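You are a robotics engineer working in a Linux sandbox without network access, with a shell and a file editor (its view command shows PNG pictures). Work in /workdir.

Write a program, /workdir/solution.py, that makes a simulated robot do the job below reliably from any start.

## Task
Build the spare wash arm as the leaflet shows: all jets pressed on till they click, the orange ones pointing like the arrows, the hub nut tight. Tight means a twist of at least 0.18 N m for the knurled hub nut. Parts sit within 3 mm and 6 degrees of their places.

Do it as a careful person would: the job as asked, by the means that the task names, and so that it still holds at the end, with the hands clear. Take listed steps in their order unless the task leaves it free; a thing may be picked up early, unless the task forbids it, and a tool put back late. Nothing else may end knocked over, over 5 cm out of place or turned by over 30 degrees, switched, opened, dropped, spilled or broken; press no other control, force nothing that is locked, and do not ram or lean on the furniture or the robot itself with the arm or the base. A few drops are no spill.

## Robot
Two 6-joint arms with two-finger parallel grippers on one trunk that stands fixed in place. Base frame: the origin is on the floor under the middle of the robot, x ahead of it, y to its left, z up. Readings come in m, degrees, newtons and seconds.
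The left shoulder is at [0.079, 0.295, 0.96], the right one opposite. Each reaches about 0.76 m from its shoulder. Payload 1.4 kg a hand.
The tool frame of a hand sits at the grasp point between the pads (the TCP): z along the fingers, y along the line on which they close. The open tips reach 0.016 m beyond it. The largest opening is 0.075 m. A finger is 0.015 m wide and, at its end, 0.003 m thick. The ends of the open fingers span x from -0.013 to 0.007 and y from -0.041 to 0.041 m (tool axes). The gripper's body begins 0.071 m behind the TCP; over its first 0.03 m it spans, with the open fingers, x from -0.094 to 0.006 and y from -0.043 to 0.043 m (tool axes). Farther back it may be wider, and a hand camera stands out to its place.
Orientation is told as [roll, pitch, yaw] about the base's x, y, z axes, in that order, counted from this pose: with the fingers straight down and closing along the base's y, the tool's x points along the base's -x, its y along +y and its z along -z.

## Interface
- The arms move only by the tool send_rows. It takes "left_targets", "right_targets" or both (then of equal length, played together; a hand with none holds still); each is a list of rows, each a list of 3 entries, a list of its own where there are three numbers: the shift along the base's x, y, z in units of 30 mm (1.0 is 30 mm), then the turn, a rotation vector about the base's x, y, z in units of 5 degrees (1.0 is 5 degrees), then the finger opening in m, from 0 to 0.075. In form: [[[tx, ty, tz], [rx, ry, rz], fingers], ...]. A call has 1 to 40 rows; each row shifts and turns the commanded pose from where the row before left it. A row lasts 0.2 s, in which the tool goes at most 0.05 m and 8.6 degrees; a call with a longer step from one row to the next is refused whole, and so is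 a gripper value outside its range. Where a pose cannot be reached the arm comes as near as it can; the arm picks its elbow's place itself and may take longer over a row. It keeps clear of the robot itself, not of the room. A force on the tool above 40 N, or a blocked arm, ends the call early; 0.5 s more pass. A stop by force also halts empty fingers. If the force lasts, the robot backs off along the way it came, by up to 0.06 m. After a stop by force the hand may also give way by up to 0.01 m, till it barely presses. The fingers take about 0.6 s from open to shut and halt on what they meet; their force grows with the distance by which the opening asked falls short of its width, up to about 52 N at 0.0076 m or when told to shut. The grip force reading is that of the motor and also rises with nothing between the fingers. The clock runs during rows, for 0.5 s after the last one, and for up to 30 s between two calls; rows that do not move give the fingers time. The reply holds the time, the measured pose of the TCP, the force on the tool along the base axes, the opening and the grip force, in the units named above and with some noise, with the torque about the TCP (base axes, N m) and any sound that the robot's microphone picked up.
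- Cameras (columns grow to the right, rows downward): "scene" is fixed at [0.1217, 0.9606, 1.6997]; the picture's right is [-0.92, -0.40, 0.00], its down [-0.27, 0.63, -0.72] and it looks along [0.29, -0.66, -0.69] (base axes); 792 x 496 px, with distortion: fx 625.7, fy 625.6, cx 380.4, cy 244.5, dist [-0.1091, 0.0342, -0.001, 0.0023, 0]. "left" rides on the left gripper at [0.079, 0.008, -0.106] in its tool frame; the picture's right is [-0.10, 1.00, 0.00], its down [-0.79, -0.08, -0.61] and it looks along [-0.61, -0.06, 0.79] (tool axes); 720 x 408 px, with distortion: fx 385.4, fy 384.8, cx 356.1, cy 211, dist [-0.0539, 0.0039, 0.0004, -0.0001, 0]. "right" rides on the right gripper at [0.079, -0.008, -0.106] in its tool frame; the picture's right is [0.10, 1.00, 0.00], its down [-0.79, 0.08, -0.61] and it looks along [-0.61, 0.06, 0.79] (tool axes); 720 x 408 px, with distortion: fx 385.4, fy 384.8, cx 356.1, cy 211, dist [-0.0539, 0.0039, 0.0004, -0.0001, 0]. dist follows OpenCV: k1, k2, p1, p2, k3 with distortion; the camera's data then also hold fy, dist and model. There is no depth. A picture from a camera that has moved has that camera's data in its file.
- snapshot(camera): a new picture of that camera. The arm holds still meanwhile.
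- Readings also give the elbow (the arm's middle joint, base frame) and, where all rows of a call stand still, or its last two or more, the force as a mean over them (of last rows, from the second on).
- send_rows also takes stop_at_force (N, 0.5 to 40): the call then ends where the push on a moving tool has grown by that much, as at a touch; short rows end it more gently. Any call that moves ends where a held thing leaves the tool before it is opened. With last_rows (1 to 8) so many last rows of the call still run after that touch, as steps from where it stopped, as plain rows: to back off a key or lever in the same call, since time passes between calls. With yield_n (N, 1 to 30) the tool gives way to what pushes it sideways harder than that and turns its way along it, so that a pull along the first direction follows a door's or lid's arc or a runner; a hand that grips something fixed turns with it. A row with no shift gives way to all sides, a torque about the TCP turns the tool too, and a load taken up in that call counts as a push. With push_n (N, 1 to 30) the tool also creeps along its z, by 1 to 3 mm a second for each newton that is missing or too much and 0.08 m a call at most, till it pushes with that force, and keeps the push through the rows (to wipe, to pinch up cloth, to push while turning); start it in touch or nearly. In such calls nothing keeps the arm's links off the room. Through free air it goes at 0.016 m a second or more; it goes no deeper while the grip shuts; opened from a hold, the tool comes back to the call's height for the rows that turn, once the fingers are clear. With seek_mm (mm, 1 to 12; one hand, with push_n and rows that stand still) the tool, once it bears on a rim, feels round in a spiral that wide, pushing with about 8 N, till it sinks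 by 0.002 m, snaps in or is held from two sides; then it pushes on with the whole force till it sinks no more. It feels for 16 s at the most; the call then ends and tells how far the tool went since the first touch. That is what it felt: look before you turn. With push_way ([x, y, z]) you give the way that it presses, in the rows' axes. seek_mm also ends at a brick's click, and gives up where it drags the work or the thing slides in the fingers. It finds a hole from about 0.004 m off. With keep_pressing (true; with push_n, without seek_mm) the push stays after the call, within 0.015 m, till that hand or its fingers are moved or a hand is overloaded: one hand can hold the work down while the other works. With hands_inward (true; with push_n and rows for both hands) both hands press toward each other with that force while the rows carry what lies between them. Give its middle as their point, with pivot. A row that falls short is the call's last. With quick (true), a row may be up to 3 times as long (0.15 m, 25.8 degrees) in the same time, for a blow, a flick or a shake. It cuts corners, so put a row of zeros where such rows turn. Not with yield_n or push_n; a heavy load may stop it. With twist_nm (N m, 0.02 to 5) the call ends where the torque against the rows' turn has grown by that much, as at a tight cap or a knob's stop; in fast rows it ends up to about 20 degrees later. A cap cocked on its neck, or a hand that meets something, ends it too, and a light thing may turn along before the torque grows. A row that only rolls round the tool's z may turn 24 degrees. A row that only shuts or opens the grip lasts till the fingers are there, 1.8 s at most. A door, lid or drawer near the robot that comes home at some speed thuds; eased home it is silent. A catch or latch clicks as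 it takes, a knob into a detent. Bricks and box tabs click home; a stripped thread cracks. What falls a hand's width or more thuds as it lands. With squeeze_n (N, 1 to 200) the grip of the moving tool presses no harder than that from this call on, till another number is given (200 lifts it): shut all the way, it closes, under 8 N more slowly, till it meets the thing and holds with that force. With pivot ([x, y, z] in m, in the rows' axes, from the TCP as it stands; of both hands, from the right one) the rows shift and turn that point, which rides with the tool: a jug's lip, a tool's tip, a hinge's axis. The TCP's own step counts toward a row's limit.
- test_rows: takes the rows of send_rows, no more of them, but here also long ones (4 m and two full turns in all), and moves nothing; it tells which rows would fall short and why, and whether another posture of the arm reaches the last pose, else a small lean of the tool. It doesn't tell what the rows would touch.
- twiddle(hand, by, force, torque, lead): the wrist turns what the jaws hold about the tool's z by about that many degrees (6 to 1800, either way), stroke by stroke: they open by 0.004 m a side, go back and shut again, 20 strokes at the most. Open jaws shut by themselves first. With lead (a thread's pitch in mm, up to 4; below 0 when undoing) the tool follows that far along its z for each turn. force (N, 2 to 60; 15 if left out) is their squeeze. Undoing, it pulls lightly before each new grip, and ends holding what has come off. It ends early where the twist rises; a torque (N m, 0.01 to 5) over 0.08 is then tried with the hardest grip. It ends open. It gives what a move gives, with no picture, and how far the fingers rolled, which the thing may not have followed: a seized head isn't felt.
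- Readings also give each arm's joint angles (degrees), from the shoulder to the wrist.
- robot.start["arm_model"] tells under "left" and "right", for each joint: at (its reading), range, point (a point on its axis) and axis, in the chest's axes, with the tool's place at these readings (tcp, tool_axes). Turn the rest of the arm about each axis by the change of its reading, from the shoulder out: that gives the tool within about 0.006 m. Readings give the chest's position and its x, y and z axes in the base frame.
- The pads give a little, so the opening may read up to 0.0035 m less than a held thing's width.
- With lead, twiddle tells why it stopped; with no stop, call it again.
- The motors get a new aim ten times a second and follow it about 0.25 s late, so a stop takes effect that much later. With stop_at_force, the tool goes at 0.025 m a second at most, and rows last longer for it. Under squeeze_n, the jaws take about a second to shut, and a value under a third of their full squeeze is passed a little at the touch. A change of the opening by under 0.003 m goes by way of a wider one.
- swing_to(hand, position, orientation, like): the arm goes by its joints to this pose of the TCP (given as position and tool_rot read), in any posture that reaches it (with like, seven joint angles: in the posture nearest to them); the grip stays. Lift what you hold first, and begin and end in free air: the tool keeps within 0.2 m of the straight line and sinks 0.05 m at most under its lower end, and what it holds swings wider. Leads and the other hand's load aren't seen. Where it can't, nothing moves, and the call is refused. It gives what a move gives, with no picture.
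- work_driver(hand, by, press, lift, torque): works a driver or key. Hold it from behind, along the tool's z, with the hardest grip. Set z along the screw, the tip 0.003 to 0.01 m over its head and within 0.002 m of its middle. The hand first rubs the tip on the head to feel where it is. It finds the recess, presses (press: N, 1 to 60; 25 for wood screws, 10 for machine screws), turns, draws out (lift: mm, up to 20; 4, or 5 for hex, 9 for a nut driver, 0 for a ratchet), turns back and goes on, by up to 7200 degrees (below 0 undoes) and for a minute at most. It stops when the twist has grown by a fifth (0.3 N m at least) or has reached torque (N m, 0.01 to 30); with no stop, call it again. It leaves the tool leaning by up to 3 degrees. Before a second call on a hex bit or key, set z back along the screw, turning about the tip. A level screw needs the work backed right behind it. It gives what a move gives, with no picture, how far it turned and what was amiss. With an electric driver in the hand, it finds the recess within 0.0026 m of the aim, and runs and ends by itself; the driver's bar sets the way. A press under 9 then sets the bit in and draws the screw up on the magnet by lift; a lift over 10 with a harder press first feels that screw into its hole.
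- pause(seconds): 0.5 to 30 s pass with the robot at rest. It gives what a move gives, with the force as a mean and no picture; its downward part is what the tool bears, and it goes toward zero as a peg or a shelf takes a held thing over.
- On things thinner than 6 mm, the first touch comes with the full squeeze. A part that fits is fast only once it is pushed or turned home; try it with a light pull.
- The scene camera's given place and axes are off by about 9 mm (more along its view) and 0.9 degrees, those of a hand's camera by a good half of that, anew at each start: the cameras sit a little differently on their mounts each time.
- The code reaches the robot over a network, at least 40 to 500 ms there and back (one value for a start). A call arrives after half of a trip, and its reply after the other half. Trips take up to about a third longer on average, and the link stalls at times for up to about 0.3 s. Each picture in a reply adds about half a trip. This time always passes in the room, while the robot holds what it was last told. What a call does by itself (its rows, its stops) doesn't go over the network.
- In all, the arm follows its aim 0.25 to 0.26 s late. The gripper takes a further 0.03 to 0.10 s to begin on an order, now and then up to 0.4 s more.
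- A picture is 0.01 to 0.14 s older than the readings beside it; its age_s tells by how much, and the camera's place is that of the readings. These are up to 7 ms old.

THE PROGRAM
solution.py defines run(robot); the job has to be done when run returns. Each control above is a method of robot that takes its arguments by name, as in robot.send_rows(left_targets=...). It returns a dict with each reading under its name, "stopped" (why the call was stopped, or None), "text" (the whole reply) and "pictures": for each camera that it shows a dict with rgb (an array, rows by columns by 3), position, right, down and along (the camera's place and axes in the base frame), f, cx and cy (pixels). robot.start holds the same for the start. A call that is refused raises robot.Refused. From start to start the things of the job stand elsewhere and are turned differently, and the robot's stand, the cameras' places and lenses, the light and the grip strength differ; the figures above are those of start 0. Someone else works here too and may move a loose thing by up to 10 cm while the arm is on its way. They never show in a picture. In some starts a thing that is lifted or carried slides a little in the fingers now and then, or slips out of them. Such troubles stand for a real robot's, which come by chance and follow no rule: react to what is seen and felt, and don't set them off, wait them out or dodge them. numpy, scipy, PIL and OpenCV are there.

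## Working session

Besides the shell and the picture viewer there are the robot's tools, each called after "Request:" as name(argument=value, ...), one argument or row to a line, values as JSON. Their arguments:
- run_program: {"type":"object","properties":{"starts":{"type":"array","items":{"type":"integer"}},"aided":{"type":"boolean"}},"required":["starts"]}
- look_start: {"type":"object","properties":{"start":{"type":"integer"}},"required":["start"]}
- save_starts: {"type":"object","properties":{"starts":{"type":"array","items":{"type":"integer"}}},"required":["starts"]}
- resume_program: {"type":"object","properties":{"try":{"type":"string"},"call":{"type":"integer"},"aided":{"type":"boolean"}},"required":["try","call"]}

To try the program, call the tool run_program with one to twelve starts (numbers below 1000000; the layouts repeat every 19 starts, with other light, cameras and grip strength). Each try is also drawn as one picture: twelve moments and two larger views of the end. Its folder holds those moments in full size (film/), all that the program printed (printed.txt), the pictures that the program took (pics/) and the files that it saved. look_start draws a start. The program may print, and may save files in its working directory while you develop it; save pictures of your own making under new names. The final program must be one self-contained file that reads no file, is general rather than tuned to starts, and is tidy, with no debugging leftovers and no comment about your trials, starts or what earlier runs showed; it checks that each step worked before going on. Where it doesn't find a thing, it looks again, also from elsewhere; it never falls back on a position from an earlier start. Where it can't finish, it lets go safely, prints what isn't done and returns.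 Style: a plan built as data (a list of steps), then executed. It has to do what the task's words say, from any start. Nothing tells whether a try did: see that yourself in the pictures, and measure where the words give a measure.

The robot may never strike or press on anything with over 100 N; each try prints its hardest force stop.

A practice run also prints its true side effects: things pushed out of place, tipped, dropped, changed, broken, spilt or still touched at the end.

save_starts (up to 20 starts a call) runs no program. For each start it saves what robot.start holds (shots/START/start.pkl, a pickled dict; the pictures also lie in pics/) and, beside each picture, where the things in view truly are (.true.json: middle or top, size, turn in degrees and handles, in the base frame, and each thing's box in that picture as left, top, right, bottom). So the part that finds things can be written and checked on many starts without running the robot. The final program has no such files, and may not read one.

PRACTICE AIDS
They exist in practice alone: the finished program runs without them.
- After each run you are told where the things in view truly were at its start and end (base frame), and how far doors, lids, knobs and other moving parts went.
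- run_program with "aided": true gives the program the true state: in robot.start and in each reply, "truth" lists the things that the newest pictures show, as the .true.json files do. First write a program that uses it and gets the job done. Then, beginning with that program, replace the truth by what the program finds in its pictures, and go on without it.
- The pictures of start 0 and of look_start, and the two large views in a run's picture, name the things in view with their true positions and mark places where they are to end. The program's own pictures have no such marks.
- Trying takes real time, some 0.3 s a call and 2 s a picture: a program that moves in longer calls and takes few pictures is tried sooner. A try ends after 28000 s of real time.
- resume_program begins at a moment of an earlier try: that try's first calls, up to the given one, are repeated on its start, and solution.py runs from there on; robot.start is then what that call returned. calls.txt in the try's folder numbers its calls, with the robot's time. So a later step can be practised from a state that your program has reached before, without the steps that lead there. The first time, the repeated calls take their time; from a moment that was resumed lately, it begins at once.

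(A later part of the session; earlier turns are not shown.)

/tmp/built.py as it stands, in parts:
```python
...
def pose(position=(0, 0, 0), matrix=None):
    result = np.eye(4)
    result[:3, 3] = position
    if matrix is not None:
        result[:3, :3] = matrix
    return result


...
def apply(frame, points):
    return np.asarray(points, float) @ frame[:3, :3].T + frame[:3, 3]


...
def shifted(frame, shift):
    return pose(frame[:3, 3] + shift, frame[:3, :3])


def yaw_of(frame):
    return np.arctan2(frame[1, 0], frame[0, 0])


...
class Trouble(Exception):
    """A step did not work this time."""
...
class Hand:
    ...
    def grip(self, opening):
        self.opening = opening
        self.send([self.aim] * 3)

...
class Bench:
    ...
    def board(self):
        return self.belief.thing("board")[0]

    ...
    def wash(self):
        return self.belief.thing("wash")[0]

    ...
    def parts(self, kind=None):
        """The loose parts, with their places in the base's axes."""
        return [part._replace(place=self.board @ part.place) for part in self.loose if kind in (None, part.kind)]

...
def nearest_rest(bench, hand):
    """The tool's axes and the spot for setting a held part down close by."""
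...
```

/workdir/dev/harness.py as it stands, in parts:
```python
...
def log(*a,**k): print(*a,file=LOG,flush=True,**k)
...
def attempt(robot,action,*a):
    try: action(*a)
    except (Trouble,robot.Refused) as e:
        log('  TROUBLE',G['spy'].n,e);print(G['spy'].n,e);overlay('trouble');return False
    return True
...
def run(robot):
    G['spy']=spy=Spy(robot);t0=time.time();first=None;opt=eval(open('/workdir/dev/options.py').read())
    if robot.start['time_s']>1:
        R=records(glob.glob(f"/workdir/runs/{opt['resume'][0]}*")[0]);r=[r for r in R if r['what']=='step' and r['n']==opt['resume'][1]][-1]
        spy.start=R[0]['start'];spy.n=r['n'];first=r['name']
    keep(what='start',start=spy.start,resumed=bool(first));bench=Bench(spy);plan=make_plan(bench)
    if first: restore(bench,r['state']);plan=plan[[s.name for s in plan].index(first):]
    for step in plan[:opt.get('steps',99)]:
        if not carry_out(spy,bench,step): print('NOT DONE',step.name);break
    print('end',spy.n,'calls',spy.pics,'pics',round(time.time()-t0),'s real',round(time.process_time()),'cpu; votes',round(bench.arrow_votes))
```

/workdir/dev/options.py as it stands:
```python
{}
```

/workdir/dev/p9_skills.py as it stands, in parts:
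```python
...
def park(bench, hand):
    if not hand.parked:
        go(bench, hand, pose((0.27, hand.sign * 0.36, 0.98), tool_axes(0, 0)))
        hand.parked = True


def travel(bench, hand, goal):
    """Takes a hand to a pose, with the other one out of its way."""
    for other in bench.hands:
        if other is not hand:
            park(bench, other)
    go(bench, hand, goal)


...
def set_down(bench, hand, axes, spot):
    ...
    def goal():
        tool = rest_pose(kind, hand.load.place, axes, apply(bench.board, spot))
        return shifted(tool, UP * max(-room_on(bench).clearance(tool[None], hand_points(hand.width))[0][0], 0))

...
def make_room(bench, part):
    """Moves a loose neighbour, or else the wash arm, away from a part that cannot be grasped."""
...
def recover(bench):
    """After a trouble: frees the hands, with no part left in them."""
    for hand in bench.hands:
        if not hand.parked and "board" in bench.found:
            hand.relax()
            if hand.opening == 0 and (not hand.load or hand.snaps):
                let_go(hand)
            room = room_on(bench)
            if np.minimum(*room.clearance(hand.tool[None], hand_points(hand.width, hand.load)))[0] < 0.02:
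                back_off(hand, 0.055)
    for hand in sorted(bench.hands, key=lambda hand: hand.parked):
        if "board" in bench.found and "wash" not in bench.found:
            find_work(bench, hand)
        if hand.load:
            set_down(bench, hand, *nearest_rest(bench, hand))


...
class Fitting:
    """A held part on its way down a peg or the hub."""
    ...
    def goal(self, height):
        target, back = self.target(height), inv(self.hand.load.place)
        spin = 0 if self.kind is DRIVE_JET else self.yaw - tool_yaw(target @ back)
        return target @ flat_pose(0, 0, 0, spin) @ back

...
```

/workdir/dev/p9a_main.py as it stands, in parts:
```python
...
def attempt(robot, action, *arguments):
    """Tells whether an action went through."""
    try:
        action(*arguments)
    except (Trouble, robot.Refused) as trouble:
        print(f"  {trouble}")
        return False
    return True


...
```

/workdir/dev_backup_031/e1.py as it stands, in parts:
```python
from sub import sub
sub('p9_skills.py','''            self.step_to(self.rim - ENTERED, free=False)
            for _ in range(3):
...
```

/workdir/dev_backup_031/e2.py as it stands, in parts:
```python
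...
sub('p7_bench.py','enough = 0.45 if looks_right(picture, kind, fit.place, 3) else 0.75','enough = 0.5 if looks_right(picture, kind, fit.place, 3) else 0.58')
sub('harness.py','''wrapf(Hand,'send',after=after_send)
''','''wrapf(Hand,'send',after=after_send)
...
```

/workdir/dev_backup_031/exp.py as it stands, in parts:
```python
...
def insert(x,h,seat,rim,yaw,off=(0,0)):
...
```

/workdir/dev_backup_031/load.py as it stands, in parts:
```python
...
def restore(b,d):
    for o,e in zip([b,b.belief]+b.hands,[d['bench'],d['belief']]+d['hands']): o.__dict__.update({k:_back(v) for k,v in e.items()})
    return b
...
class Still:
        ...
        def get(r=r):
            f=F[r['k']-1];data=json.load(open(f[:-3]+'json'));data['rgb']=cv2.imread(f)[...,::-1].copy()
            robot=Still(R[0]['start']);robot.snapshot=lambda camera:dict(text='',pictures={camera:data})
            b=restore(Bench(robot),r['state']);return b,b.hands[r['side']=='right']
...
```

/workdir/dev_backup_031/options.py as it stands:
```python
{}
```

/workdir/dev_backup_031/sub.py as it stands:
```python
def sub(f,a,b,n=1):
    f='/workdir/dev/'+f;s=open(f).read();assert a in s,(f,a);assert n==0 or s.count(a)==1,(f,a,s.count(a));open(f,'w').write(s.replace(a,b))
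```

Request:
run_program(
  starts=[217,220,208,216,225,228,211,222,229,230],
  aided=true,
)

```text
start 217: the program ran to its end; ended at 974 s after 526 calls; force stops 0; side effects: none; picture: runs/034_start217/film.png
truly, at the start (base frame, m): drive jet middle [0.544, 0.166, 0.756], turned -71.0 degrees; slip ring middle [0.555, 0.425, 0.744], turned -105.0 degrees; bearing collar middle [0.521, -0.223, 0.746], turned -72.0 degrees; hub seal middle [0.441, 0.017, 0.752], turned -161.0 degrees; round jet middle [0.544, 0.21, 0.756], turned -96.0 degrees; round jet middle [0.391, 0.25, 0.749], turned -87.0 degrees; round jet middle [0.522, 0.008, 0.756], turned -103.0 degrees; round jet middle [0.468, -0.085, 0.756], turned 116.0 degrees; drive jet middle [0.508, -0.084, 0.756], turned 8.0 degrees; knurled hub nut middle [0.468, 0.122, 0.756], turned -130.0 degrees; green work board middle [0.58, 0.1, 0.744], turned -90.0 degrees; spare wash arm middle [0.615, 0.1, 0.778], turned -90.0 degrees
truly, at the end (base frame, m): drive jet middle [0.501, 0.344, 0.772], turned 90.0 degrees; slip ring middle [0.497, 0.169, 0.768], turned -134.0 degrees; bearing collar middle [0.497, 0.169, 0.778], turned -31.0 degrees; hub seal middle [0.496, 0.169, 0.788], turned -161.0 degrees; round jet middle [0.496, 0.234, 0.772], turned -116.0 degrees; round jet middle [0.496, 0.287, 0.772], turned 126.0 degrees; round jet middle [0.497, 0.104, 0.772], turned -94.0 degrees; round jet middle [0.497, 0.051, 0.772], turned 117.0 degrees; drive jet middle [0.492, -0.006, 0.772], turned -90.0 degrees; knurled hub nut middle [0.497, 0.169, 0.8], turned -157.0 degrees; spare wash arm middle [0.497, 0.169, 0.778], turned -90.0 degrees
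34 the round jet slipped out of the fingers
The hub nut holds 0.47 N m.
end 526 calls 119 pics 1589 s real 104 cpu; votes 22284

start 220: the program ran to its end; ended at 1146 s after 524 calls; force stops 0; side effects: none; picture: runs/034_start220/film.png
truly, at the start (base frame, m): drive jet middle [0.479, 0.044, 0.756], turned -59.0 degrees; slip ring middle [0.639, 0.233, 0.751], turned -81.0 degrees; bearing collar middle [0.465, -0.035, 0.754], turned 16.0 degrees; hub seal middle [0.65, -0.294, 0.752], turned -148.0 degrees; round jet middle [0.463, 0.202, 0.756], turned -129.0 degrees; round jet middle [0.545, 0.195, 0.756], turned 26.0 degrees; round jet middle [0.603, 0.032, 0.756], turned -97.0 degrees; round jet middle [0.455, -0.108, 0.756], turned 120.0 degrees; drive jet middle [0.51, -0.294, 0.756], turned 145.0 degrees; knurled hub nut middle [0.582, -0.252, 0.756], turned 135.0 degrees
truly, at the end (base frame, m): drive jet middle [0.499, 0.026, 0.772], turned 89.0 degrees; slip ring middle [0.492, -0.149, 0.768], turned 174.0 degrees; bearing collar middle [0.492, -0.149, 0.778], turned 24.0 degrees; hub seal middle [0.492, -0.149, 0.788], turned -132.0 degrees; round jet middle [0.493, -0.031, 0.772], turned -137.0 degrees; round jet middle [0.493, -0.084, 0.772], turned 9.0 degrees; round jet middle [0.492, -0.214, 0.772], turned -87.0 degrees; round jet middle [0.491, -0.267, 0.772], turned 112.0 degrees; drive jet middle [0.485, -0.324, 0.772], turned -90.0 degrees; knurled hub nut middle [0.492, -0.149, 0.8], turned 122.0 degrees; spare wash arm middle [0.492, -0.149, 0.778], turned -90.0 degrees
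The hub nut holds 0.57 N m.
end 524 calls 121 pics 1864 s real 106 cpu; votes 22064

start 208: the program ran to its end; ended at 889 s after 450 calls; force stops 0; side effects: none; picture: runs/034_start208/film.png
truly, at the start (base frame, m): drive jet middle [0.509, 0.054, 0.756], turned -178.0 degrees; slip ring middle [0.356, 0.127, 0.752], turned -10.0 degrees; bearing collar middle [0.429, -0.03, 0.754], turned 135.0 degrees; hub seal middle [0.537, -0.329, 0.752], turned 151.0 degrees; round jet middle [0.449, 0.184, 0.756], turned -11.0 degrees; round jet middle [0.408, 0.152, 0.756], turned -54.0 degrees; round jet middle [0.376, -0.382, 0.748], turned -92.0 degrees; round jet middle [0.431, -0.202, 0.756], turned 54.0 degrees; drive jet middle [0.382, -0.207, 0.756], turned 147.0 degrees; knurled hub nut middle [0.363, -0.114, 0.756], turned -69.0 degrees; green work board middle [0.53, -0.05, 0.744], turned -90.0 degrees; spare wash arm middle [0.565, -0.05, 0.778], turned -90.0 degrees
truly, at the end (base frame, m): drive jet middle [0.47, 0.078, 0.772], turned 90.0 degrees; slip ring middle [0.465, -0.097, 0.768], turned -40.0 degrees; bearing collar middle [0.465, -0.097, 0.778], turned 134.0 degrees; hub seal middle [0.465, -0.097, 0.788], turned 157.0 degrees; round jet middle [0.465, 0.021, 0.772], turned -8.0 degrees; round jet middle [0.465, -0.032, 0.772], turned -62.0 degrees; round jet middle [0.466, -0.215, 0.772], turned -68.0 degrees; round jet middle [0.466, -0.162, 0.772], turned 57.0 degrees; drive jet middle [0.461, -0.272, 0.772], turned -89.0 degrees; knurled hub nut middle [0.465, -0.097, 0.8], turned -83.0 degrees; spare wash arm middle [0.465, -0.097, 0.778], turned -90.0 degrees
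The hub nut holds 0.44 N m.
end 450 calls 98 pics 1593 s real 99 cpu; votes 13890

start 216: the program ran to its end; ended at 1091 s after 487 calls; force stops 0; side effects: none; picture: runs/034_start216/film.png
truly, at the start (base frame, m): drive jet middle [0.534, -0.03, 0.756], turned -98.0 degrees; slip ring middle [0.413, 0.001, 0.752], turned 116.0 degrees; bearing collar middle [0.419, -0.123, 0.754], turned -74.0 degrees; hub seal middle [0.397, -0.28, 0.751], turned -79.0 degrees; round jet middle [0.499, 0.149, 0.756], turned 95.0 degrees; round jet middle [0.547, 0.23, 0.748], turned -131.0 degrees; round jet middle [0.493, -0.459, 0.748], turned -18.0 degrees; round jet middle [0.504, -0.132, 0.756], turned -148.0 degrees; drive jet middle [0.453, -0.361, 0.756], turned -47.0 degrees; knurled hub nut middle [0.538, -0.205, 0.756], turned -164.0 degrees; green work board middle [0.58, -0.1, 0.744], turned -90.0 degrees; spare wash arm middle [0.615, -0.1, 0.778], turned -90.0 degrees
truly, at the end (base frame, m): drive jet middle [0.493, 0.044, 0.772], turned 88.0 degrees; slip ring middle [0.487, -0.131, 0.768], turned 95.0 degrees; bearing collar middle [0.487, -0.13, 0.778], turned -46.0 degrees; hub seal middle [0.487, -0.131, 0.788], turned -79.0 degrees; round jet middle [0.488, -0.066, 0.772], turned 82.0 degrees; round jet middle [0.488, -0.013, 0.772], turned -150.0 degrees; round jet middle [0.486, -0.249, 0.772], turned 11.0 degrees; round jet middle [0.487, -0.196, 0.772], turned -150.0 degrees; drive jet middle [0.481, -0.306, 0.772], turned -90.0 degrees; knurled hub nut middle [0.487, -0.131, 0.8], turned -152.0 degrees; spare wash arm middle [0.487, -0.131, 0.778], turned -90.0 degrees
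250 the hub nut does not lie as noted
The hub nut holds 0.46 N m.
end 487 calls 112 pics 1845 s real 101 cpu; votes 18443

start 225: the program ran to its end; ended at 1149 s after 524 calls; force stops 0; side effects: none; picture: runs/034_start225/film.png
truly, at the start (base frame, m): drive jet middle [0.636, 0.241, 0.756], turned -133.0 degrees; slip ring middle [0.541, 0.352, 0.744], turned 159.0 degrees; bearing collar middle [0.473, 0.069, 0.754], turned -9.0 degrees; hub seal middle [0.511, 0.184, 0.752], turned 127.0 degrees; round jet middle [0.476, 0.132, 0.756], turned 84.0 degrees; round jet middle [0.59, 0.297, 0.748], turned -60.0 degrees; round jet middle [0.555, 0.057, 0.756], turned -148.0 degrees; round jet middle [0.457, 0.005, 0.756], turned -52.0 degrees; drive jet middle [0.466, -0.194, 0.756], turned 86.0 degrees; knurled hub nut middle [0.589, -0.286, 0.754], turned 165.0 degrees; green work board middle [0.63, 0.0, 0.744], turned -90.0 degrees; spare wash arm middle [0.665, 0.0, 0.778], turned -90.0 degrees
truly, at the end (base frame, m): drive jet middle [0.496, 0.281, 0.772], turned 87.0 degrees; slip ring middle [0.486, 0.106, 0.768], turned 116.0 degrees; bearing collar middle [0.486, 0.106, 0.778], turned 2.0 degrees; hub seal middle [0.486, 0.106, 0.788], turned 111.0 degrees; round jet middle [0.488, 0.171, 0.772], turned 73.0 degrees; round jet middle [0.489, 0.224, 0.772], turned -49.0 degrees; round jet middle [0.484, 0.041, 0.772], turned -170.0 degrees; round jet middle [0.483, -0.012, 0.772], turned -73.0 degrees; drive jet middle [0.476, -0.069, 0.772], turned -91.0 degrees; knurled hub nut middle [0.486, 0.106, 0.8], turned -99.0 degrees; spare wash arm middle [0.486, 0.106, 0.778], turned -92.0 degrees
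The hub nut holds 0.47 N m.
end 524 calls 115 pics 1799 s real 101 cpu; votes 19575

start 228: the program ran to its end; ended at 916 s after 462 calls; force stops 0; side effects: none; picture: runs/034_start228/film.png
truly, at the start (base frame, m): drive jet middle [0.38, 0.006, 0.756], turned -131.0 degrees; slip ring middle [0.548, 0.338, 0.75], turned 109.0 degrees; bearing collar middle [0.537, 0.422, 0.746], turned 105.0 degrees; hub seal middle [0.46, 0.04, 0.752], turned -99.0 degrees; round jet middle [0.494, 0.22, 0.756], turned 46.0 degrees; round jet middle [0.382, 0.287, 0.756], turned 94.0 degrees; round jet middle [0.498, -0.049, 0.756], turned 63.0 degrees; round jet middle [0.362, -0.101, 0.756], turned 6.0 degrees; drive jet middle [0.344, 0.061, 0.754], turned 113.0 degrees; knurled hub nut middle [0.37, 0.134, 0.756], turned -5.0 degrees; green work board middle [0.53, 0.05, 0.744], turned -90.0 degrees; spare wash arm middle [0.565, 0.05, 0.778], turned -90.0 degrees
truly, at the end (base frame, m): drive jet middle [0.462, 0.284, 0.772], turned 90.0 degrees; slip ring middle [0.459, 0.109, 0.768], turned 35.0 degrees; bearing collar middle [0.459, 0.109, 0.778], turned 51.0 degrees; hub seal middle [0.459, 0.109, 0.788], turned -64.0 degrees; round jet middle [0.458, 0.174, 0.772], turned 36.0 degrees; round jet middle [0.458, 0.227, 0.772], turned 83.0 degrees; round jet middle [0.46, 0.044, 0.772], turned 62.0 degrees; round jet middle [0.461, -0.009, 0.772], turned 3.0 degrees; drive jet middle [0.456, -0.066, 0.772], turned -88.0 degrees; knurled hub nut middle [0.459, 0.109, 0.8], turned -29.0 degrees; spare wash arm middle [0.459, 0.109, 0.778], turned -89.0 degrees
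356 the hub nut does not lie as noted
The hub nut holds 0.43 N m.
end 462 calls 104 pics 1567 s real 98 cpu; votes 20682

start 211: the program ran to its end; ended at 987 s after 503 calls; force stops 0; side effects: none; picture: runs/034_start211/film.png
truly, at the start (base frame, m): drive jet middle [0.413, 0.227, 0.756], turned 71.0 degrees; slip ring middle [0.467, 0.116, 0.752], turned 89.0 degrees; bearing collar middle [0.527, 0.288, 0.752], turned -36.0 degrees; hub seal middle [0.444, 0.042, 0.752], turned -93.0 degrees; round jet middle [0.461, 0.266, 0.756], turned -100.0 degrees; round jet middle [0.388, 0.03, 0.751], turned -50.0 degrees; round jet middle [0.416, -0.331, 0.748], turned -54.0 degrees; round jet middle [0.423, -0.231, 0.756], turned -164.0 degrees; drive jet middle [0.514, -0.122, 0.756], turned 122.0 degrees; knurled hub nut middle [0.526, 0.061, 0.756], turned 1.0 degrees; green work board middle [0.58, 0.0, 0.744], turned -90.0 degrees; spare wash arm middle [0.615, 0.0, 0.778], turned -90.0 degrees
truly, at the end (base frame, m): drive jet middle [0.501, 0.006, 0.772], turned 89.0 degrees; slip ring middle [0.497, -0.169, 0.768], turned 61.0 degrees; bearing collar middle [0.496, -0.169, 0.778], turned -31.0 degrees; hub seal middle [0.496, -0.169, 0.788], turned -134.0 degrees; round jet middle [0.496, -0.051, 0.772], turned -74.0 degrees; round jet middle [0.496, -0.104, 0.772], turned -99.0 degrees; round jet middle [0.498, -0.287, 0.772], turned -33.0 degrees; drive jet middle [0.493, -0.344, 0.772], turned -89.0 degrees; knurled hub nut middle [0.497, -0.169, 0.8], turned 28.0 degrees; spare wash arm middle [0.497, -0.169, 0.778], turned -90.0 degrees
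61 the round jet does not lie as noted
The hub nut holds 0.45 N m.
end 503 calls 115 pics 1623 s real 114 cpu; votes 19002

start 222: the program ran to its end; ended at 930 s after 450 calls; force stops 0; side effects: none; picture: runs/034_start222/film.png
truly, at the start (base frame, m): drive jet middle [0.505, 0.28, 0.756], turned -65.0 degrees; slip ring middle [0.331, 0.123, 0.752], turned -5.0 degrees; bearing collar middle [0.411, 0.135, 0.754], turned -9.0 degrees; hub seal middle [0.305, -0.027, 0.752], turned 81.0 degrees; round jet middle [0.381, 0.37, 0.748], turned 65.0 degrees; round jet middle [0.324, 0.071, 0.756], turned -19.0 degrees; round jet middle [0.528, -0.242, 0.748], turned -59.0 degrees; round jet middle [0.431, -0.05, 0.756], turned 112.0 degrees; drive jet middle [0.388, 0.015, 0.756], turned 137.0 degrees; knurled hub nut middle [0.307, -0.229, 0.754], turned -14.0 degrees; green work board middle [0.48, 0.05, 0.744], turned -90.0 degrees; spare wash arm middle [0.515, 0.05, 0.778], turned -90.0 degrees
truly, at the end (base frame, m): drive jet middle [0.493, 0.289, 0.772], turned 88.0 degrees; slip ring middle [0.489, 0.114, 0.768], turned 3.0 degrees; bearing collar middle [0.489, 0.114, 0.778], turned -12.0 degrees; hub seal middle [0.489, 0.114, 0.788], turned 147.0 degrees; round jet middle [0.488, 0.233, 0.772], turned 43.0 degrees; round jet middle [0.488, 0.18, 0.772], turned 31.0 degrees; round jet middle [0.489, -0.003, 0.772], turned -118.0 degrees; round jet middle [0.489, 0.05, 0.772], turned 122.0 degrees; drive jet middle [0.484, -0.06, 0.772], turned -90.0 degrees; knurled hub nut middle [0.488, 0.115, 0.8], turned 44.0 degrees; spare wash arm middle [0.488, 0.115, 0.778], turned -90.0 degrees; green work board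 middle [0.48, 0.05, 0.744], turned -90.0 degrees
291 the hub seal sits badly in the fingers
The hub nut holds 0.54 N m.
end 450 calls 103 pics 1571 s real 102 cpu; votes 23488

start 229: the program ran to its end; ended at 1070 s after 519 calls; force stops 0; side effects: none; picture: runs/034_start229/film.png
truly, at the start (base frame, m): drive jet middle [0.386, 0.209, 0.756], turned -176.0 degrees; slip ring middle [0.369, 0.07, 0.752], turned 112.0 degrees; bearing collar middle [0.491, 0.108, 0.754], turned -83.0 degrees; hub seal middle [0.449, -0.325, 0.752], turned 162.0 degrees; round jet middle [0.534, 0.242, 0.749], turned -177.0 degrees; round jet middle [0.505, -0.097, 0.756], turned -102.0 degrees; round jet middle [0.564, -0.328, 0.756], turned 115.0 degrees; round jet middle [0.473, -0.162, 0.756], turned 88.0 degrees; drive jet middle [0.536, -0.385, 0.748], turned -149.0 degrees; knurled hub nut middle [0.36, -0.321, 0.756], turned 44.0 degrees; green work board middle [0.53, -0.05, 0.744], turned -90.0 degrees; spare wash arm middle [0.565, -0.05, 0.778], turned -90.0 degrees
truly, at the end (base frame, m): drive jet middle [0.473, 0.081, 0.772], turned 89.0 degrees; slip ring middle [0.467, -0.094, 0.768], turned 82.0 degrees; bearing collar middle [0.467, -0.094, 0.778], turned -116.0 degrees; hub seal middle [0.467, -0.094, 0.788], turned 123.0 degrees; round jet middle [0.468, 0.024, 0.772], turned 89.0 degrees; round jet middle [0.467, -0.029, 0.772], turned -101.0 degrees; round jet middle [0.466, -0.212, 0.772], turned 137.0 degrees; round jet middle [0.466, -0.159, 0.772], turned 92.0 degrees; drive jet middle [0.46, -0.269, 0.772], turned -90.0 degrees; knurled hub nut middle [0.467, -0.094, 0.8], turned 51.0 degrees; spare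 wash arm middle [0.467, -0.094, 0.778], turned -90.0 degrees
374 the hub seal sits badly in the fingers
413 the hub nut does not lie as noted
The hub nut holds 0.45 N m.
end 519 calls 119 pics 1812 s real 114 cpu; votes 21269

start 230: the program ran to its end; ended at 896 s after 455 calls; force stops 0; side effects: none; picture: runs/034_start230/film.png
truly, at the start (base frame, m): drive jet middle [0.413, 0.227, 0.756], turned 71.0 degrees; slip ring middle [0.467, 0.116, 0.752], turned 89.0 degrees; bearing collar middle [0.527, 0.288, 0.752], turned -36.0 degrees; hub seal middle [0.444, 0.042, 0.752], turned -93.0 degrees; round jet middle [0.461, 0.266, 0.756], turned -100.0 degrees; round jet middle [0.388, 0.031, 0.751], turned -50.0 degrees; round jet middle [0.416, -0.331, 0.748], turned -54.0 degrees; round jet middle [0.423, -0.231, 0.756], turned -164.0 degrees; drive jet middle [0.515, -0.122, 0.756], turned 122.0 degrees; knurled hub nut middle [0.526, 0.061, 0.756], turned 1.0 degrees; green work board middle [0.58, 0.0, 0.744], turned -90.0 degrees; spare wash arm middle [0.615, 0.0, 0.778], turned -90.0 degrees
truly, at the end (base frame, m): drive jet middle [0.496, 0.021, 0.772], turned 90.0 degrees; slip ring middle [0.493, -0.154, 0.768], turned 61.0 degrees; bearing collar middle [0.493, -0.154, 0.778], turned -154.0 degrees; hub seal middle [0.493, -0.154, 0.788], turned -85.0 degrees; round jet middle [0.491, -0.036, 0.772], turned -119.0 degrees; round jet middle [0.492, -0.089, 0.772], turned -98.0 degrees; round jet middle [0.495, -0.272, 0.772], turned -40.0 degrees; round jet middle [0.494, -0.219, 0.772], turned -151.0 degrees; drive jet middle [0.49, -0.329, 0.772], turned -89.0 degrees; knurled hub nut middle [0.493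, -0.154, 0.8], turned -10.0 degrees; spare wash arm middle [0.493, -0.154, 0.778], turned -89.0 degrees
The hub nut holds 0.45 N m.
end 455 calls 110 pics 1570 s real 104 cpu; votes 19673
```

```bash
cd /workdir/runs; for d in 034_*; do echo ${d: -3} $(grep -E "^      st .* wring " $d/log.txt | tail -n 13 | awk '{printf "%.0f/%s ", $5,$7}'); grep -c "thud\|crack" $d/log.txt; done | paste - - | cut -c1-200; cd /workdir/dev; python t58.py 034 | tail -1; python build.py; grep -n "#" /tmp/built.py | grep -v -- "-----" | cut -c1-190; grep -n "print(\|open(\|import " /tmp/built.py | cut -c1-160
```

```text
208 14/-0.02 0/-0.03 20/-0.02 20/0.09 19/0.1 20/0.12 19/0.2 21/0.25 19/0.31 20/0.33 20/0.35 20/0.44 21/0.52	0
211 15/0.03 0/0.01 20/0.06 19/0.11 21/0.11 19/0.14 21/0.17 19/0.27 21/0.29 20/0.3 20/0.38 20/0.45 21/0.5	0
216 12/0.03 14/0.02 0/-0.02 18/-0.02 22/0.1 21/0.14 19/0.18 19/0.2 20/0.23 20/0.28 20/0.37 20/0.47 20/0.46	0
217 16/0.04 15/-0.03 -0/0.0 20/0.02 21/0.07 22/0.13 21/0.21 19/0.23 21/0.3 19/0.27 20/0.38 22/0.47 21/0.59	0
220 0/-0.01 21/0.02 19/0.09 19/0.14 20/0.18 21/0.25 20/0.31 21/0.34 19/0.39 19/0.47 20/0.42 20/0.57 19/0.65	0
222 1/0.0 20/0.02 22/0.09 21/0.1 20/0.14 19/0.21 20/0.22 21/0.25 20/0.33 20/0.41 20/0.41 21/0.54 18/0.57	0
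225 13/-0.04 1/0.0 20/0.02 19/0.07 20/0.14 19/0.22 19/0.18 19/0.28 17/0.29 20/0.37 20/0.4 20/0.47 20/0.57	0
228 14/-0.05 -0/-0.06 20/0.0 22/0.1 22/0.13 21/0.15 21/0.17 23/0.26 22/0.37 19/0.35 20/0.39 21/0.43 21/0.54	0
229 12/0.05 0/0.05 19/-0.03 20/0.08 21/0.13 20/0.18 19/0.19 19/0.23 20/0.29 20/0.35 20/0.37 20/0.45 20/0.54	0
230 14/0.01 14/0.02 -0/0.07 21/0.03 20/0.09 20/0.1 21/0.12 20/0.2 20/0.27 21/0.28 22/0.36 22/0.45 21/0.47	0
87 100
unused []
undefined ['trouble']
2231 lines; longest 154
100:# Mixes of red, green and blue, and of their logarithms, that are higher on a thing than on whatever lies around it.
108:# How much a contrast of any kind counts too, for things that may be lighter or darker than their surroundings.
280:# A model's place in the camera's axes; how firmly the picture tells it and which way the picture still tugs at it;
281:# the share of its outline that was found, how much outline was in view, and how far it is from where it was expected.
370:# Each kind of loose part: outer radius, height, radius of its bore, rounding of its rims, tone.
382:# The wash arm's own axes: x along it, z up, the origin under its hub.
389:# The board's own axes: x along it, the origin in the middle of its top.
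392:TABLE_HEIGHT = 0.75  # a common one; the pictures tell the true height
394:# A finger in the tool's axes, y counted outward from its pad: its outer front edge, its pad's rim, its back and its root.
542:LEAST_FOLD = np.radians(24)  # an elbow straighter than this follows its command badly
729:# A held part: its kind, its place in the tool's axes as last seen, and that place as it was grasped.
737:    LAST_ROLL = np.radians([0, 0, 0, 0, 0, 2])  # the arm ignores a very small last step of its command, so moves end on this one
740:    STIFFNESS = np.array([80.0, 80, 80, 7, 7, 7])  # N m for each radian that a joint is held back
749:        self.tried = []  # the grasps that have failed since the last one that held
899:# The ranges of log(red / green), log(blue / green) and log(green) within which a colour may be a part's.
1377:# Tool poses, finger openings and costs, for each of YAWS (counted from the part's heading) and each of TILTS.
1379:# A grasp that was chosen, and the tool's axes and the spot at which the part is to be let go.
1413:    lean = np.cross(UP, place[:3, 2]) * bool(kind.bore)  # a thin ring flips over unless the fingers lean with it
1590:# Points to look at, in the board's axes for the right hand: a first round, and one for what that has missed.
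1905:# Where to aim beside the seat, in the tool's axes, each time that a centred part has met the rim.
2102:# N m as read: what is aimed at, and what is still above the task's 0.18 with the wrist's own friction taken off.
8:from collections import namedtuple
9:from copy import deepcopy
10:from functools import lru_cache, partial
12:import cv2
13:import numpy as np
2094:        print(f"  the {kind.name} is down and has been pressed again, but no click was heard")
2168:            print(f"The hub nut holds {twist:.2f} N m.")
2206:        print(f"  {trouble}")
2226:        print(step.name)
2229:            print("Not done: " + "; ".join(step.name for step in plan[number:]))
2231:    print("The wash arm is built.")
```

```bash
cd /workdir/dev; cat > /tmp/e5.py <<'EOF'
import sys;sys.path.insert(0,'/workdir/dev')
from sub import sub
sub('p9_skills.py','''    for hand in bench.hands:
        park(bench, hand)
''','''    for hand in bench.hands:
        if hand.load:
            set_down(bench, hand, *nearest_rest(bench, hand))
        park(bench, hand)
''')
sub('p9a_main.py','except (Trouble, robot.Refused) as trouble','except (Trouble, robot.Refused, np.linalg.LinAlgError) as trouble')
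sub('harness.py','''    if first: restore(''','''    if opt.get('inject'): exec(open('/workdir/dev/inject.py').read(),globals())
    if first: restore(''')
sub('harness.py',"print('NOT DONE',step.name);break","print('NOT DONE',step.name);attempt(spy,clear_hands,bench);break")
EOF
python /tmp/e5.py; cat > inject.py <<'EOF'
START=int(os.getcwd().split('start')[-1]) if 'start' in os.getcwd() else 0;ONCE=set()
def once(key):
    if key in ONCE: return False
    ONCE.add(key);print('INJECT',G['spy'].n,key);log('INJECT',G['spy'].n,key);return True
if START==231:
    _click=Fitting.click_home
    def click_home(f):
        if not f.bench.clicked and once(('no click',round(f.seat[0,3],3))): return
        _click(f)
    Fitting.click_home=click_home
if START==232:
    _look_for=look_for
    def look_for(b,kind):
        _look_for(b,kind)
        if kind is ROUND_JET and len(b.mounted)==1 and once('neighbour'):
            p=b.parts(DRIVE_JET)[0];make_room(b,p._replace(place=shifted(p.place,(0,0.035,0))))
        if kind is ROUND_JET and len(b.mounted)==3 and once('slide'):
            p=b.parts(DRIVE_JET)[0];keep_=b.loose;b.loose=[q for q in b.loose if np.linalg.norm((b.board@q.place)[:3,3]-apply(b.wash,(0.1,-0.04,0)))>0.066]
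            make_room(b,p._replace(place=b.wash@pose((0.1,-0.04,0))));b.loose=keep_
if START==233:
    _enter=Fitting.enter
    def enter(f):
        if f.kind in(DRIVE_JET,COLLAR) and once(('lost',f.kind.name)):
            w=f.bench.wash;f.bench.belief.put('wash',w[0,3]-0.04,w[1,3]+0.05,yaw_of(w)+0.15)
        _enter(f)
    Fitting.enter=enter
if START==234:
    TRIES=2
    def enter(f): raise Trouble('injected')
    Fitting.enter=enter
if START in(235,236,237):
    _enter=Fitting.enter
    def enter(f):
        if (f.kind.bore or len(f.bench.mounted) in(1,4,5)) and once(('drop',len(f.bench.mounted))):
            h=f.hand;travel(f.bench,h,shifted(f.goal(f.rim+0.03),{235:(0,0,0),236:(-0.012,0.008,0),237:(0.012,-0.02,0)}[START]))
            load,h.load=h.load,None;h.grip(h.width+0.02);h.load=load;h.grip(0.0)
        _enter(f)
    Fitting.enter=enter
EOF
echo "dict(inject=True)" > options.py; python smoke.py
```

```text
smoke ok
```

Request:
run_program(
  starts=[231,232,233,234,235,236,237],
  aided=true,
)

```text
start 231: the program ran to its end; ended at 984 s after 497 calls; force stops 0; side effects: none; picture: runs/035_start231/film.png
truly, at the start (base frame, m): drive jet middle [0.39, 0.057, 0.756], turned 14.0 degrees; slip ring middle [0.353, 0.14, 0.752], turned -105.0 degrees; bearing collar middle [0.422, -0.046, 0.754], turned 32.0 degrees; hub seal middle [0.531, 0.263, 0.752], turned -148.0 degrees; round jet middle [0.361, -0.02, 0.756], turned -171.0 degrees; round jet middle [0.432, 0.213, 0.756], turned 48.0 degrees; round jet middle [0.45, 0.138, 0.756], turned 121.0 degrees; round jet middle [0.609, -0.358, 0.748], turned -152.0 degrees; drive jet middle [0.581, -0.258, 0.756], turned -42.0 degrees; knurled hub nut middle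 [0.411, -0.265, 0.756], turned 113.0 degrees; green work board middle [0.53, 0.0, 0.744], turned -90.0 degrees; spare wash arm middle [0.565, 0.0, 0.778], turned -90.0 degrees
truly, at the end (base frame, m): drive jet middle [0.497, 0.056, 0.772], turned 88.0 degrees; slip ring middle [0.491, -0.119, 0.768], turned -136.0 degrees; bearing collar middle [0.491, -0.119, 0.778], turned 51.0 degrees; hub seal middle [0.492, -0.119, 0.788], turned 170.0 degrees; round jet middle [0.491, -0.184, 0.772], turned 158.0 degrees; round jet middle [0.491, -0.001, 0.772], turned 37.0 degrees; round jet middle [0.491, -0.054, 0.772], turned 122.0 degrees; round jet middle [0.491, -0.237, 0.772], turned -132.0 degrees; drive jet middle [0.485, -0.294, 0.772], turned -90.0 degrees; knurled hub nut middle [0.491, -0.119, 0.8], turned 119.0 degrees; spare wash arm middle [0.491, -0.119, 0.778], turned -90.0 degrees
INJECT 44 ('no click', np.float64(-0.118))
48 the round jet did not click
INJECT 83 ('no click', np.float64(-0.065))
87 the round jet did not click
INJECT 122 ('no click', np.float64(0.065))
126 the round jet did not click
INJECT 172 ('no click', np.float64(0.118))
176 the round jet did not click
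INJECT 215 ('no click', np.float64(-0.175))
219 the drive jet did not click
242 the drive jet does not lie as noted
INJECT 281 ('no click', np.float64(0.175))
285 the drive jet did not click
The hub nut holds 0.54 N m.
end 497 calls 118 pics 1503 s real 103 cpu; votes 25110

start 232: the program ran to its end; ended at 753 s after 408 calls; force stops 0; side effects: none; picture: runs/035_start232/film.png
truly, at the start (base frame, m): drive jet middle [0.324, 0.096, 0.756], turned 21.0 degrees; slip ring middle [0.36, 0.306, 0.752], turned -46.0 degrees; bearing collar middle [0.4, 0.07, 0.754], turned -90.0 degrees; hub seal middle [0.441, -0.056, 0.752], turned -165.0 degrees; round jet middle [0.391, -0.027, 0.756], turned -137.0 degrees; round jet middle [0.526, 0.312, 0.756], turned -80.0 degrees; round jet middle [0.328, 0.029, 0.756], turned -178.0 degrees; round jet middle [0.327, -0.074, 0.756], turned -27.0 degrees; drive jet middle [0.443, 0.165, 0.756], turned 58.0 degrees; knurled hub nut middle [0.308, -0.023, 0.756], turned 101.0 degrees; green work board middle [0.48, 0.05, 0.744], turned -90.0 degrees; spare wash arm middle [0.515, 0.05, 0.778], turned -90.0 degrees
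truly, at the end (base frame, m): drive jet middle [0.492, -0.058, 0.772], turned -89.0 degrees; slip ring middle [0.495, 0.117, 0.768], turned -67.0 degrees; bearing collar middle [0.496, 0.117, 0.778], turned -61.0 degrees; hub seal middle [0.496, 0.117, 0.788], turned 173.0 degrees; round jet middle [0.496, 0.052, 0.772], turned -124.0 degrees; round jet middle [0.494, 0.235, 0.772], turned -77.0 degrees; round jet middle [0.495, 0.182, 0.772], turned -166.0 degrees; round jet middle [0.496, -0.001, 0.772], turned -26.0 degrees; drive jet middle [0.499, 0.292, 0.772], turned 89.0 degrees; knurled hub nut middle [0.495, 0.117, 0.8], turned 118.0 degrees; spare wash arm middle [0.495, 0.117, 0.778], turned -89.0 degrees; green work board middle [0.48, 0.05, 0.744], turned -90.0 degrees
INJECT 63 neighbour
INJECT 131 slide
The hub nut holds 0.47 N m.
end 408 calls 92 pics 1276 s real 90 cpu; votes 19226

start 233: the program ran to its end; ended at 1374 s after 701 calls; force stops 0; side effects: none; picture: runs/035_start233/film.png
truly, at the start (base frame, m): drive jet middle [0.417, 0.015, 0.756], turned 35.0 degrees; slip ring middle [0.545, 0.222, 0.752], turned -13.0 degrees; bearing collar middle [0.526, 0.111, 0.754], turned -156.0 degrees; hub seal middle [0.628, -0.204, 0.752], turned -75.0 degrees; round jet middle [0.416, 0.302, 0.756], turned -108.0 degrees; round jet middle [0.493, 0.205, 0.756], turned -34.0 degrees; round jet middle [0.425, 0.12, 0.756], turned -161.0 degrees; round jet middle [0.421, -0.211, 0.756], turned 9.0 degrees; drive jet middle [0.537, -0.133, 0.756], turned 23.0 degrees; knurled hub nut middle [0.413, -0.068, 0.756], turned -55.0 degrees; green work board middle [0.58, 0.05, 0.744], turned -90.0 degrees; spare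 wash arm middle [0.615, 0.05, 0.778], turned -90.0 degrees
truly, at the end (base frame, m): drive jet middle [0.417, 0.015, 0.756], turned 35.0 degrees; slip ring middle [0.472, 0.269, 0.761], turned -10.0 degrees; bearing collar middle [0.458, 0.072, 0.754], turned -165.0 degrees; hub seal middle [0.628, -0.204, 0.752], turned -75.0 degrees; round jet middle [0.542, 0.236, 0.772], turned -73.0 degrees; round jet middle [0.492, 0.264, 0.756], turned -43.0 degrees; round jet middle [0.542, 0.183, 0.772], turned -140.0 degrees; round jet middle [0.542, 0.053, 0.772], turned 37.0 degrees; drive jet middle [0.537, -0.133, 0.756], turned 22.0 degrees; knurled hub nut middle [0.413, -0.068, 0.756], turned -55.0 degrees; spare wash arm middle [0.542, 0.118, 0.778], turned -90.0 degrees
98 the round jet does not lie as noted
272 no round jet was found
333 no round jet was found
394 no round jet was found
455 no round jet was found
516 no round jet was found
577 no round jet was found
638 no round jet was found
699 no round jet was found
NOT DONE press on round jet 4
end 701 calls 303 pics 1998 s real 383 cpu; votes 53177

start 234: the program ran to its end; ended at 118 s after 62 calls; force stops 0; side effects: none; picture: runs/035_start234/film.png
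truly, at the start (base frame, m): drive jet middle [0.325, 0.166, 0.756], turned 170.0 degrees; slip ring middle [0.447, 0.217, 0.752], turned 9.0 degrees; bearing collar middle [0.386, 0.316, 0.754], turned -16.0 degrees; hub seal middle [0.375, -0.002, 0.752], turned -90.0 degrees; round jet middle [0.434, 0.011, 0.756], turned -126.0 degrees; round jet middle [0.322, -0.044, 0.756], turned 90.0 degrees; round jet middle [0.325, 0.048, 0.756], turned 1.0 degrees; round jet middle [0.523, -0.22, 0.756], turned 27.0 degrees; drive jet middle [0.335, -0.121, 0.756], turned -64.0 degrees; knurled hub nut middle [0.375, -0.07, 0.756], turned -90.0 degrees; green work board middle [0.48, 0.05, 0.744], turned -90.0 degrees; spare wash arm middle [0.515, 0.05, 0.778], turned -90.0 degrees
truly, at the end (base frame, m): drive jet middle [0.325, 0.166, 0.756], turned 170.0 degrees; slip ring middle [0.447, 0.217, 0.752], turned 9.0 degrees; bearing collar middle [0.386, 0.316, 0.754], turned -16.0 degrees; hub seal middle [0.375, -0.002, 0.752], turned -90.0 degrees; round jet middle [0.434, 0.011, 0.756], turned -126.0 degrees; round jet middle [0.322, -0.044, 0.756], turned 90.0 degrees; round jet middle [0.361, 0.069, 0.756], turned 4.0 degrees; round jet middle [0.523, -0.22, 0.756], turned 27.0 degrees; drive jet middle [0.335, -0.121, 0.756], turned -64.0 degrees; knurled hub nut middle [0.375, -0.07, 0.756], turned -90.0 degrees; green work board middle [0.48, 0.05, 0.744], turned -90.0 degrees; spare wash arm middle [0.515, 0.05, 0.778], turned -90.0 degrees
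34 injected
52 injected
NOT DONE press on round jet 1
end 62 calls 21 pics 171 s real 22 cpu; votes 2396

start 235: the program ran to its end; ended at 594 s after 275 calls; force stops 0; side effects: none; picture: runs/035_start235/film.png
truly, at the start (base frame, m): drive jet middle [0.534, -0.03, 0.756], turned -98.0 degrees; slip ring middle [0.413, 0.001, 0.752], turned 116.0 degrees; bearing collar middle [0.419, -0.123, 0.754], turned -74.0 degrees; hub seal middle [0.397, -0.28, 0.751], turned -79.0 degrees; round jet middle [0.499, 0.149, 0.756], turned 95.0 degrees; round jet middle [0.547, 0.23, 0.748], turned -131.0 degrees; round jet middle [0.493, -0.459, 0.748], turned -18.0 degrees; round jet middle [0.504, -0.132, 0.756], turned -148.0 degrees; drive jet middle [0.453, -0.361, 0.756], turned -47.0 degrees; knurled hub nut middle [0.538, -0.205, 0.756], turned -164.0 degrees; green work board middle [0.58, -0.1, 0.744], turned -90.0 degrees; spare wash arm middle [0.615, -0.1, 0.778], turned -90.0 degrees
truly, at the end (base frame, m): drive jet middle [0.596, -0.003, 0.756], turned 153.0 degrees; slip ring middle [0.413, 0.001, 0.752], turned 116.0 degrees; bearing collar middle [0.419, -0.123, 0.754], turned -74.0 degrees; hub seal middle [0.397, -0.28, 0.751], turned -79.0 degrees; round jet middle [0.562, -0.085, 0.772], turned 101.0 degrees; round jet middle [0.562, -0.032, 0.772], turned -151.0 degrees; round jet middle [0.563, -0.268, 0.772], turned 12.0 degrees; round jet middle [0.562, -0.215, 0.772], turned -158.0 degrees; drive jet middle [0.453, -0.361, 0.756], turned -47.0 degrees; knurled hub nut middle [0.494, -0.178, 0.756], turned -158.0 degrees; spare wash arm middle [0.562, -0.15, 0.778], turned -90.0 degrees
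30 the hub nut does not lie as noted
42 the fingers did not get down to the drive jet
INJECT 110 ('drop', 1)
113 the round jet slipped out of the fingers
INJECT 202 ('drop', 4)
205 the drive jet slipped out of the fingers
221 the drive jet does not lie as noted
227 the drive jet does not lie as noted
237 the drive jet does not lie as noted
243 the drive jet does not lie as noted
253 the drive jet does not lie as noted
261 the drive jet does not lie as noted
273 the drive jet does not lie as noted
NOT DONE press on drive jet 1
end 275 calls 77 pics 813 s real 104 cpu; votes 17089

start 236: the program ran to its end; ended at 1750 s after 1044 calls; force stops 0; side effects: none; picture: runs/035_start236/film.png
truly, at the start (base frame, m): drive jet middle [0.544, 0.165, 0.756], turned -71.0 degrees; slip ring middle [0.556, 0.425, 0.744], turned -105.0 degrees; bearing collar middle [0.521, -0.223, 0.746], turned -72.0 degrees; hub seal middle [0.441, 0.017, 0.752], turned -161.0 degrees; round jet middle [0.544, 0.21, 0.756], turned -97.0 degrees; round jet middle [0.391, 0.25, 0.749], turned -87.0 degrees; round jet middle [0.522, 0.008, 0.756], turned -103.0 degrees; round jet middle [0.468, -0.085, 0.756], turned 116.0 degrees; drive jet middle [0.508, -0.084, 0.756], turned 8.0 degrees; knurled hub nut middle [0.468, 0.122, 0.756], turned -130.0 degrees; green work board middle [0.58, 0.1, 0.744], turned -90.0 degrees; spare wash arm middle [0.615, 0.1, 0.778], turned -90.0 degrees
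truly, at the end (base frame, m): drive jet middle [0.502, 0.344, 0.772], turned 89.0 degrees; slip ring middle [0.496, 0.168, 0.768], turned -106.0 degrees; bearing collar middle [0.495, 0.169, 0.778], turned 135.0 degrees; hub seal middle [0.482, 0.179, 0.801], turned -154.0 degrees; round jet middle [0.496, 0.287, 0.772], turned 124.0 degrees; round jet middle [0.496, 0.104, 0.772], turned -102.0 degrees; round jet middle [0.496, 0.051, 0.772], turned 52.0 degrees; drive jet middle [0.49, -0.006, 0.772], turned -91.0 degrees; knurled hub nut middle [0.472, 0.44, 0.748], turned -91.0 degrees; spare wash arm middle [0.496, 0.169, 0.778], turned -90.0 degrees
INJECT 132 ('drop', 1)
135 the round jet slipped out of the fingers
224 the round jet does not lie as noted
INJECT 273 ('drop', 4)
276 the drive jet slipped out of the fingers
INJECT 353 ('drop', 5)
356 the drive jet slipped out of the fingers
INJECT 444 ('drop', 6)
447 the slip ring slipped out of the fingers
INJECT 544 ('drop', 7)
547 the bearing collar slipped out of the fingers
557 the bearing collar does not lie as noted
INJECT 610 ('drop', 8)
613 the hub seal slipped out of the fingers
676 no hub seal was found
737 no hub seal was found
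798 no hub seal was found
859 no hub seal was found
920 no hub seal was found
981 no hub seal was found
1042 no hub seal was found
NOT DONE put on the hub seal
end 1044 calls 384 pics 2437 s real 262 cpu; votes 66214

start 237: the program ran to its end; ended at 5364 s after 1730 calls; force stops 0; side effects: none; picture: runs/035_start237/film.png
truly, at the start (base frame, m): drive jet middle [0.428, 0.394, 0.748], turned 179.0 degrees; slip ring middle [0.321, 0.001, 0.752], turned 172.0 degrees; bearing collar middle [0.369, 0.398, 0.746], turned -11.0 degrees; hub seal middle [0.437, 0.156, 0.752], turned 91.0 degrees; round jet middle [0.392, -0.022, 0.756], turned 131.0 degrees; round jet middle [0.372, 0.297, 0.756], turned 87.0 degrees; round jet middle [0.302, -0.119, 0.756], turned 145.0 degrees; round jet middle [0.326, -0.202, 0.756], turned 166.0 degrees; drive jet middle [0.449, 0.03, 0.756], turned -71.0 degrees; knurled hub nut middle [0.361, -0.26, 0.748], turned -71.0 degrees; green work board middle [0.48, 0.05, 0.744], turned -90.0 degrees; spare wash arm middle [0.515, 0.05, 0.778], turned -90.0 degrees
truly, at the end (base frame, m): drive jet middle [0.527, 0.258, 0.772], turned 77.0 degrees; slip ring middle [0.483, 0.088, 0.768], turned 89.0 degrees; bearing collar middle [0.482, 0.089, 0.778], turned 96.0 degrees; hub seal middle [0.482, 0.089, 0.788], turned 144.0 degrees; round jet middle [0.497, 0.152, 0.772], turned 140.0 degrees; round jet middle [0.509, 0.203, 0.772], turned 54.0 degrees; round jet middle [0.468, 0.025, 0.772], turned 161.0 degrees; round jet middle [0.456, -0.027, 0.772], turned 165.0 degrees; drive jet middle [0.438, -0.081, 0.772], turned -103.0 degrees; knurled hub nut middle [0.483, 0.088, 0.8],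 turned 61.0 degrees; spare wash arm middle [0.482, 0.088, 0.778], turned -103.0 degrees; green work board middle [0.483, 0.05, 0.744], turned -90.0 degrees
INJECT 62 ('drop', 1)
65 the round jet slipped out of the fingers
INJECT 179 ('drop', 4)
182 the drive jet slipped out of the fingers
INJECT 251 ('drop', 5)
254 the drive jet slipped out of the fingers
265 the drive jet does not lie as noted
INJECT 329 ('drop', 6)
332 the slip ring slipped out of the fingers
INJECT 391 ('drop', 7)
394 the bearing collar slipped out of the fingers
INJECT 451 ('drop', 8)
454 the hub seal slipped out of the fingers
478 the hub seal does not lie as noted
INJECT 514 ('drop', 9)
517 the hub nut slipped out of the fingers
702 the nut does not get tight
846 the nut does not get tight
989 the nut does not get tight
1129 the nut does not get tight
1268 the nut does not get tight
1404 the nut does not get tight
1563 the nut does not get tight
1727 the nut does not get tight
NOT DONE tighten the hub nut
end 1730 calls 275 pics 11214 s real 492 cpu; votes 38821
```

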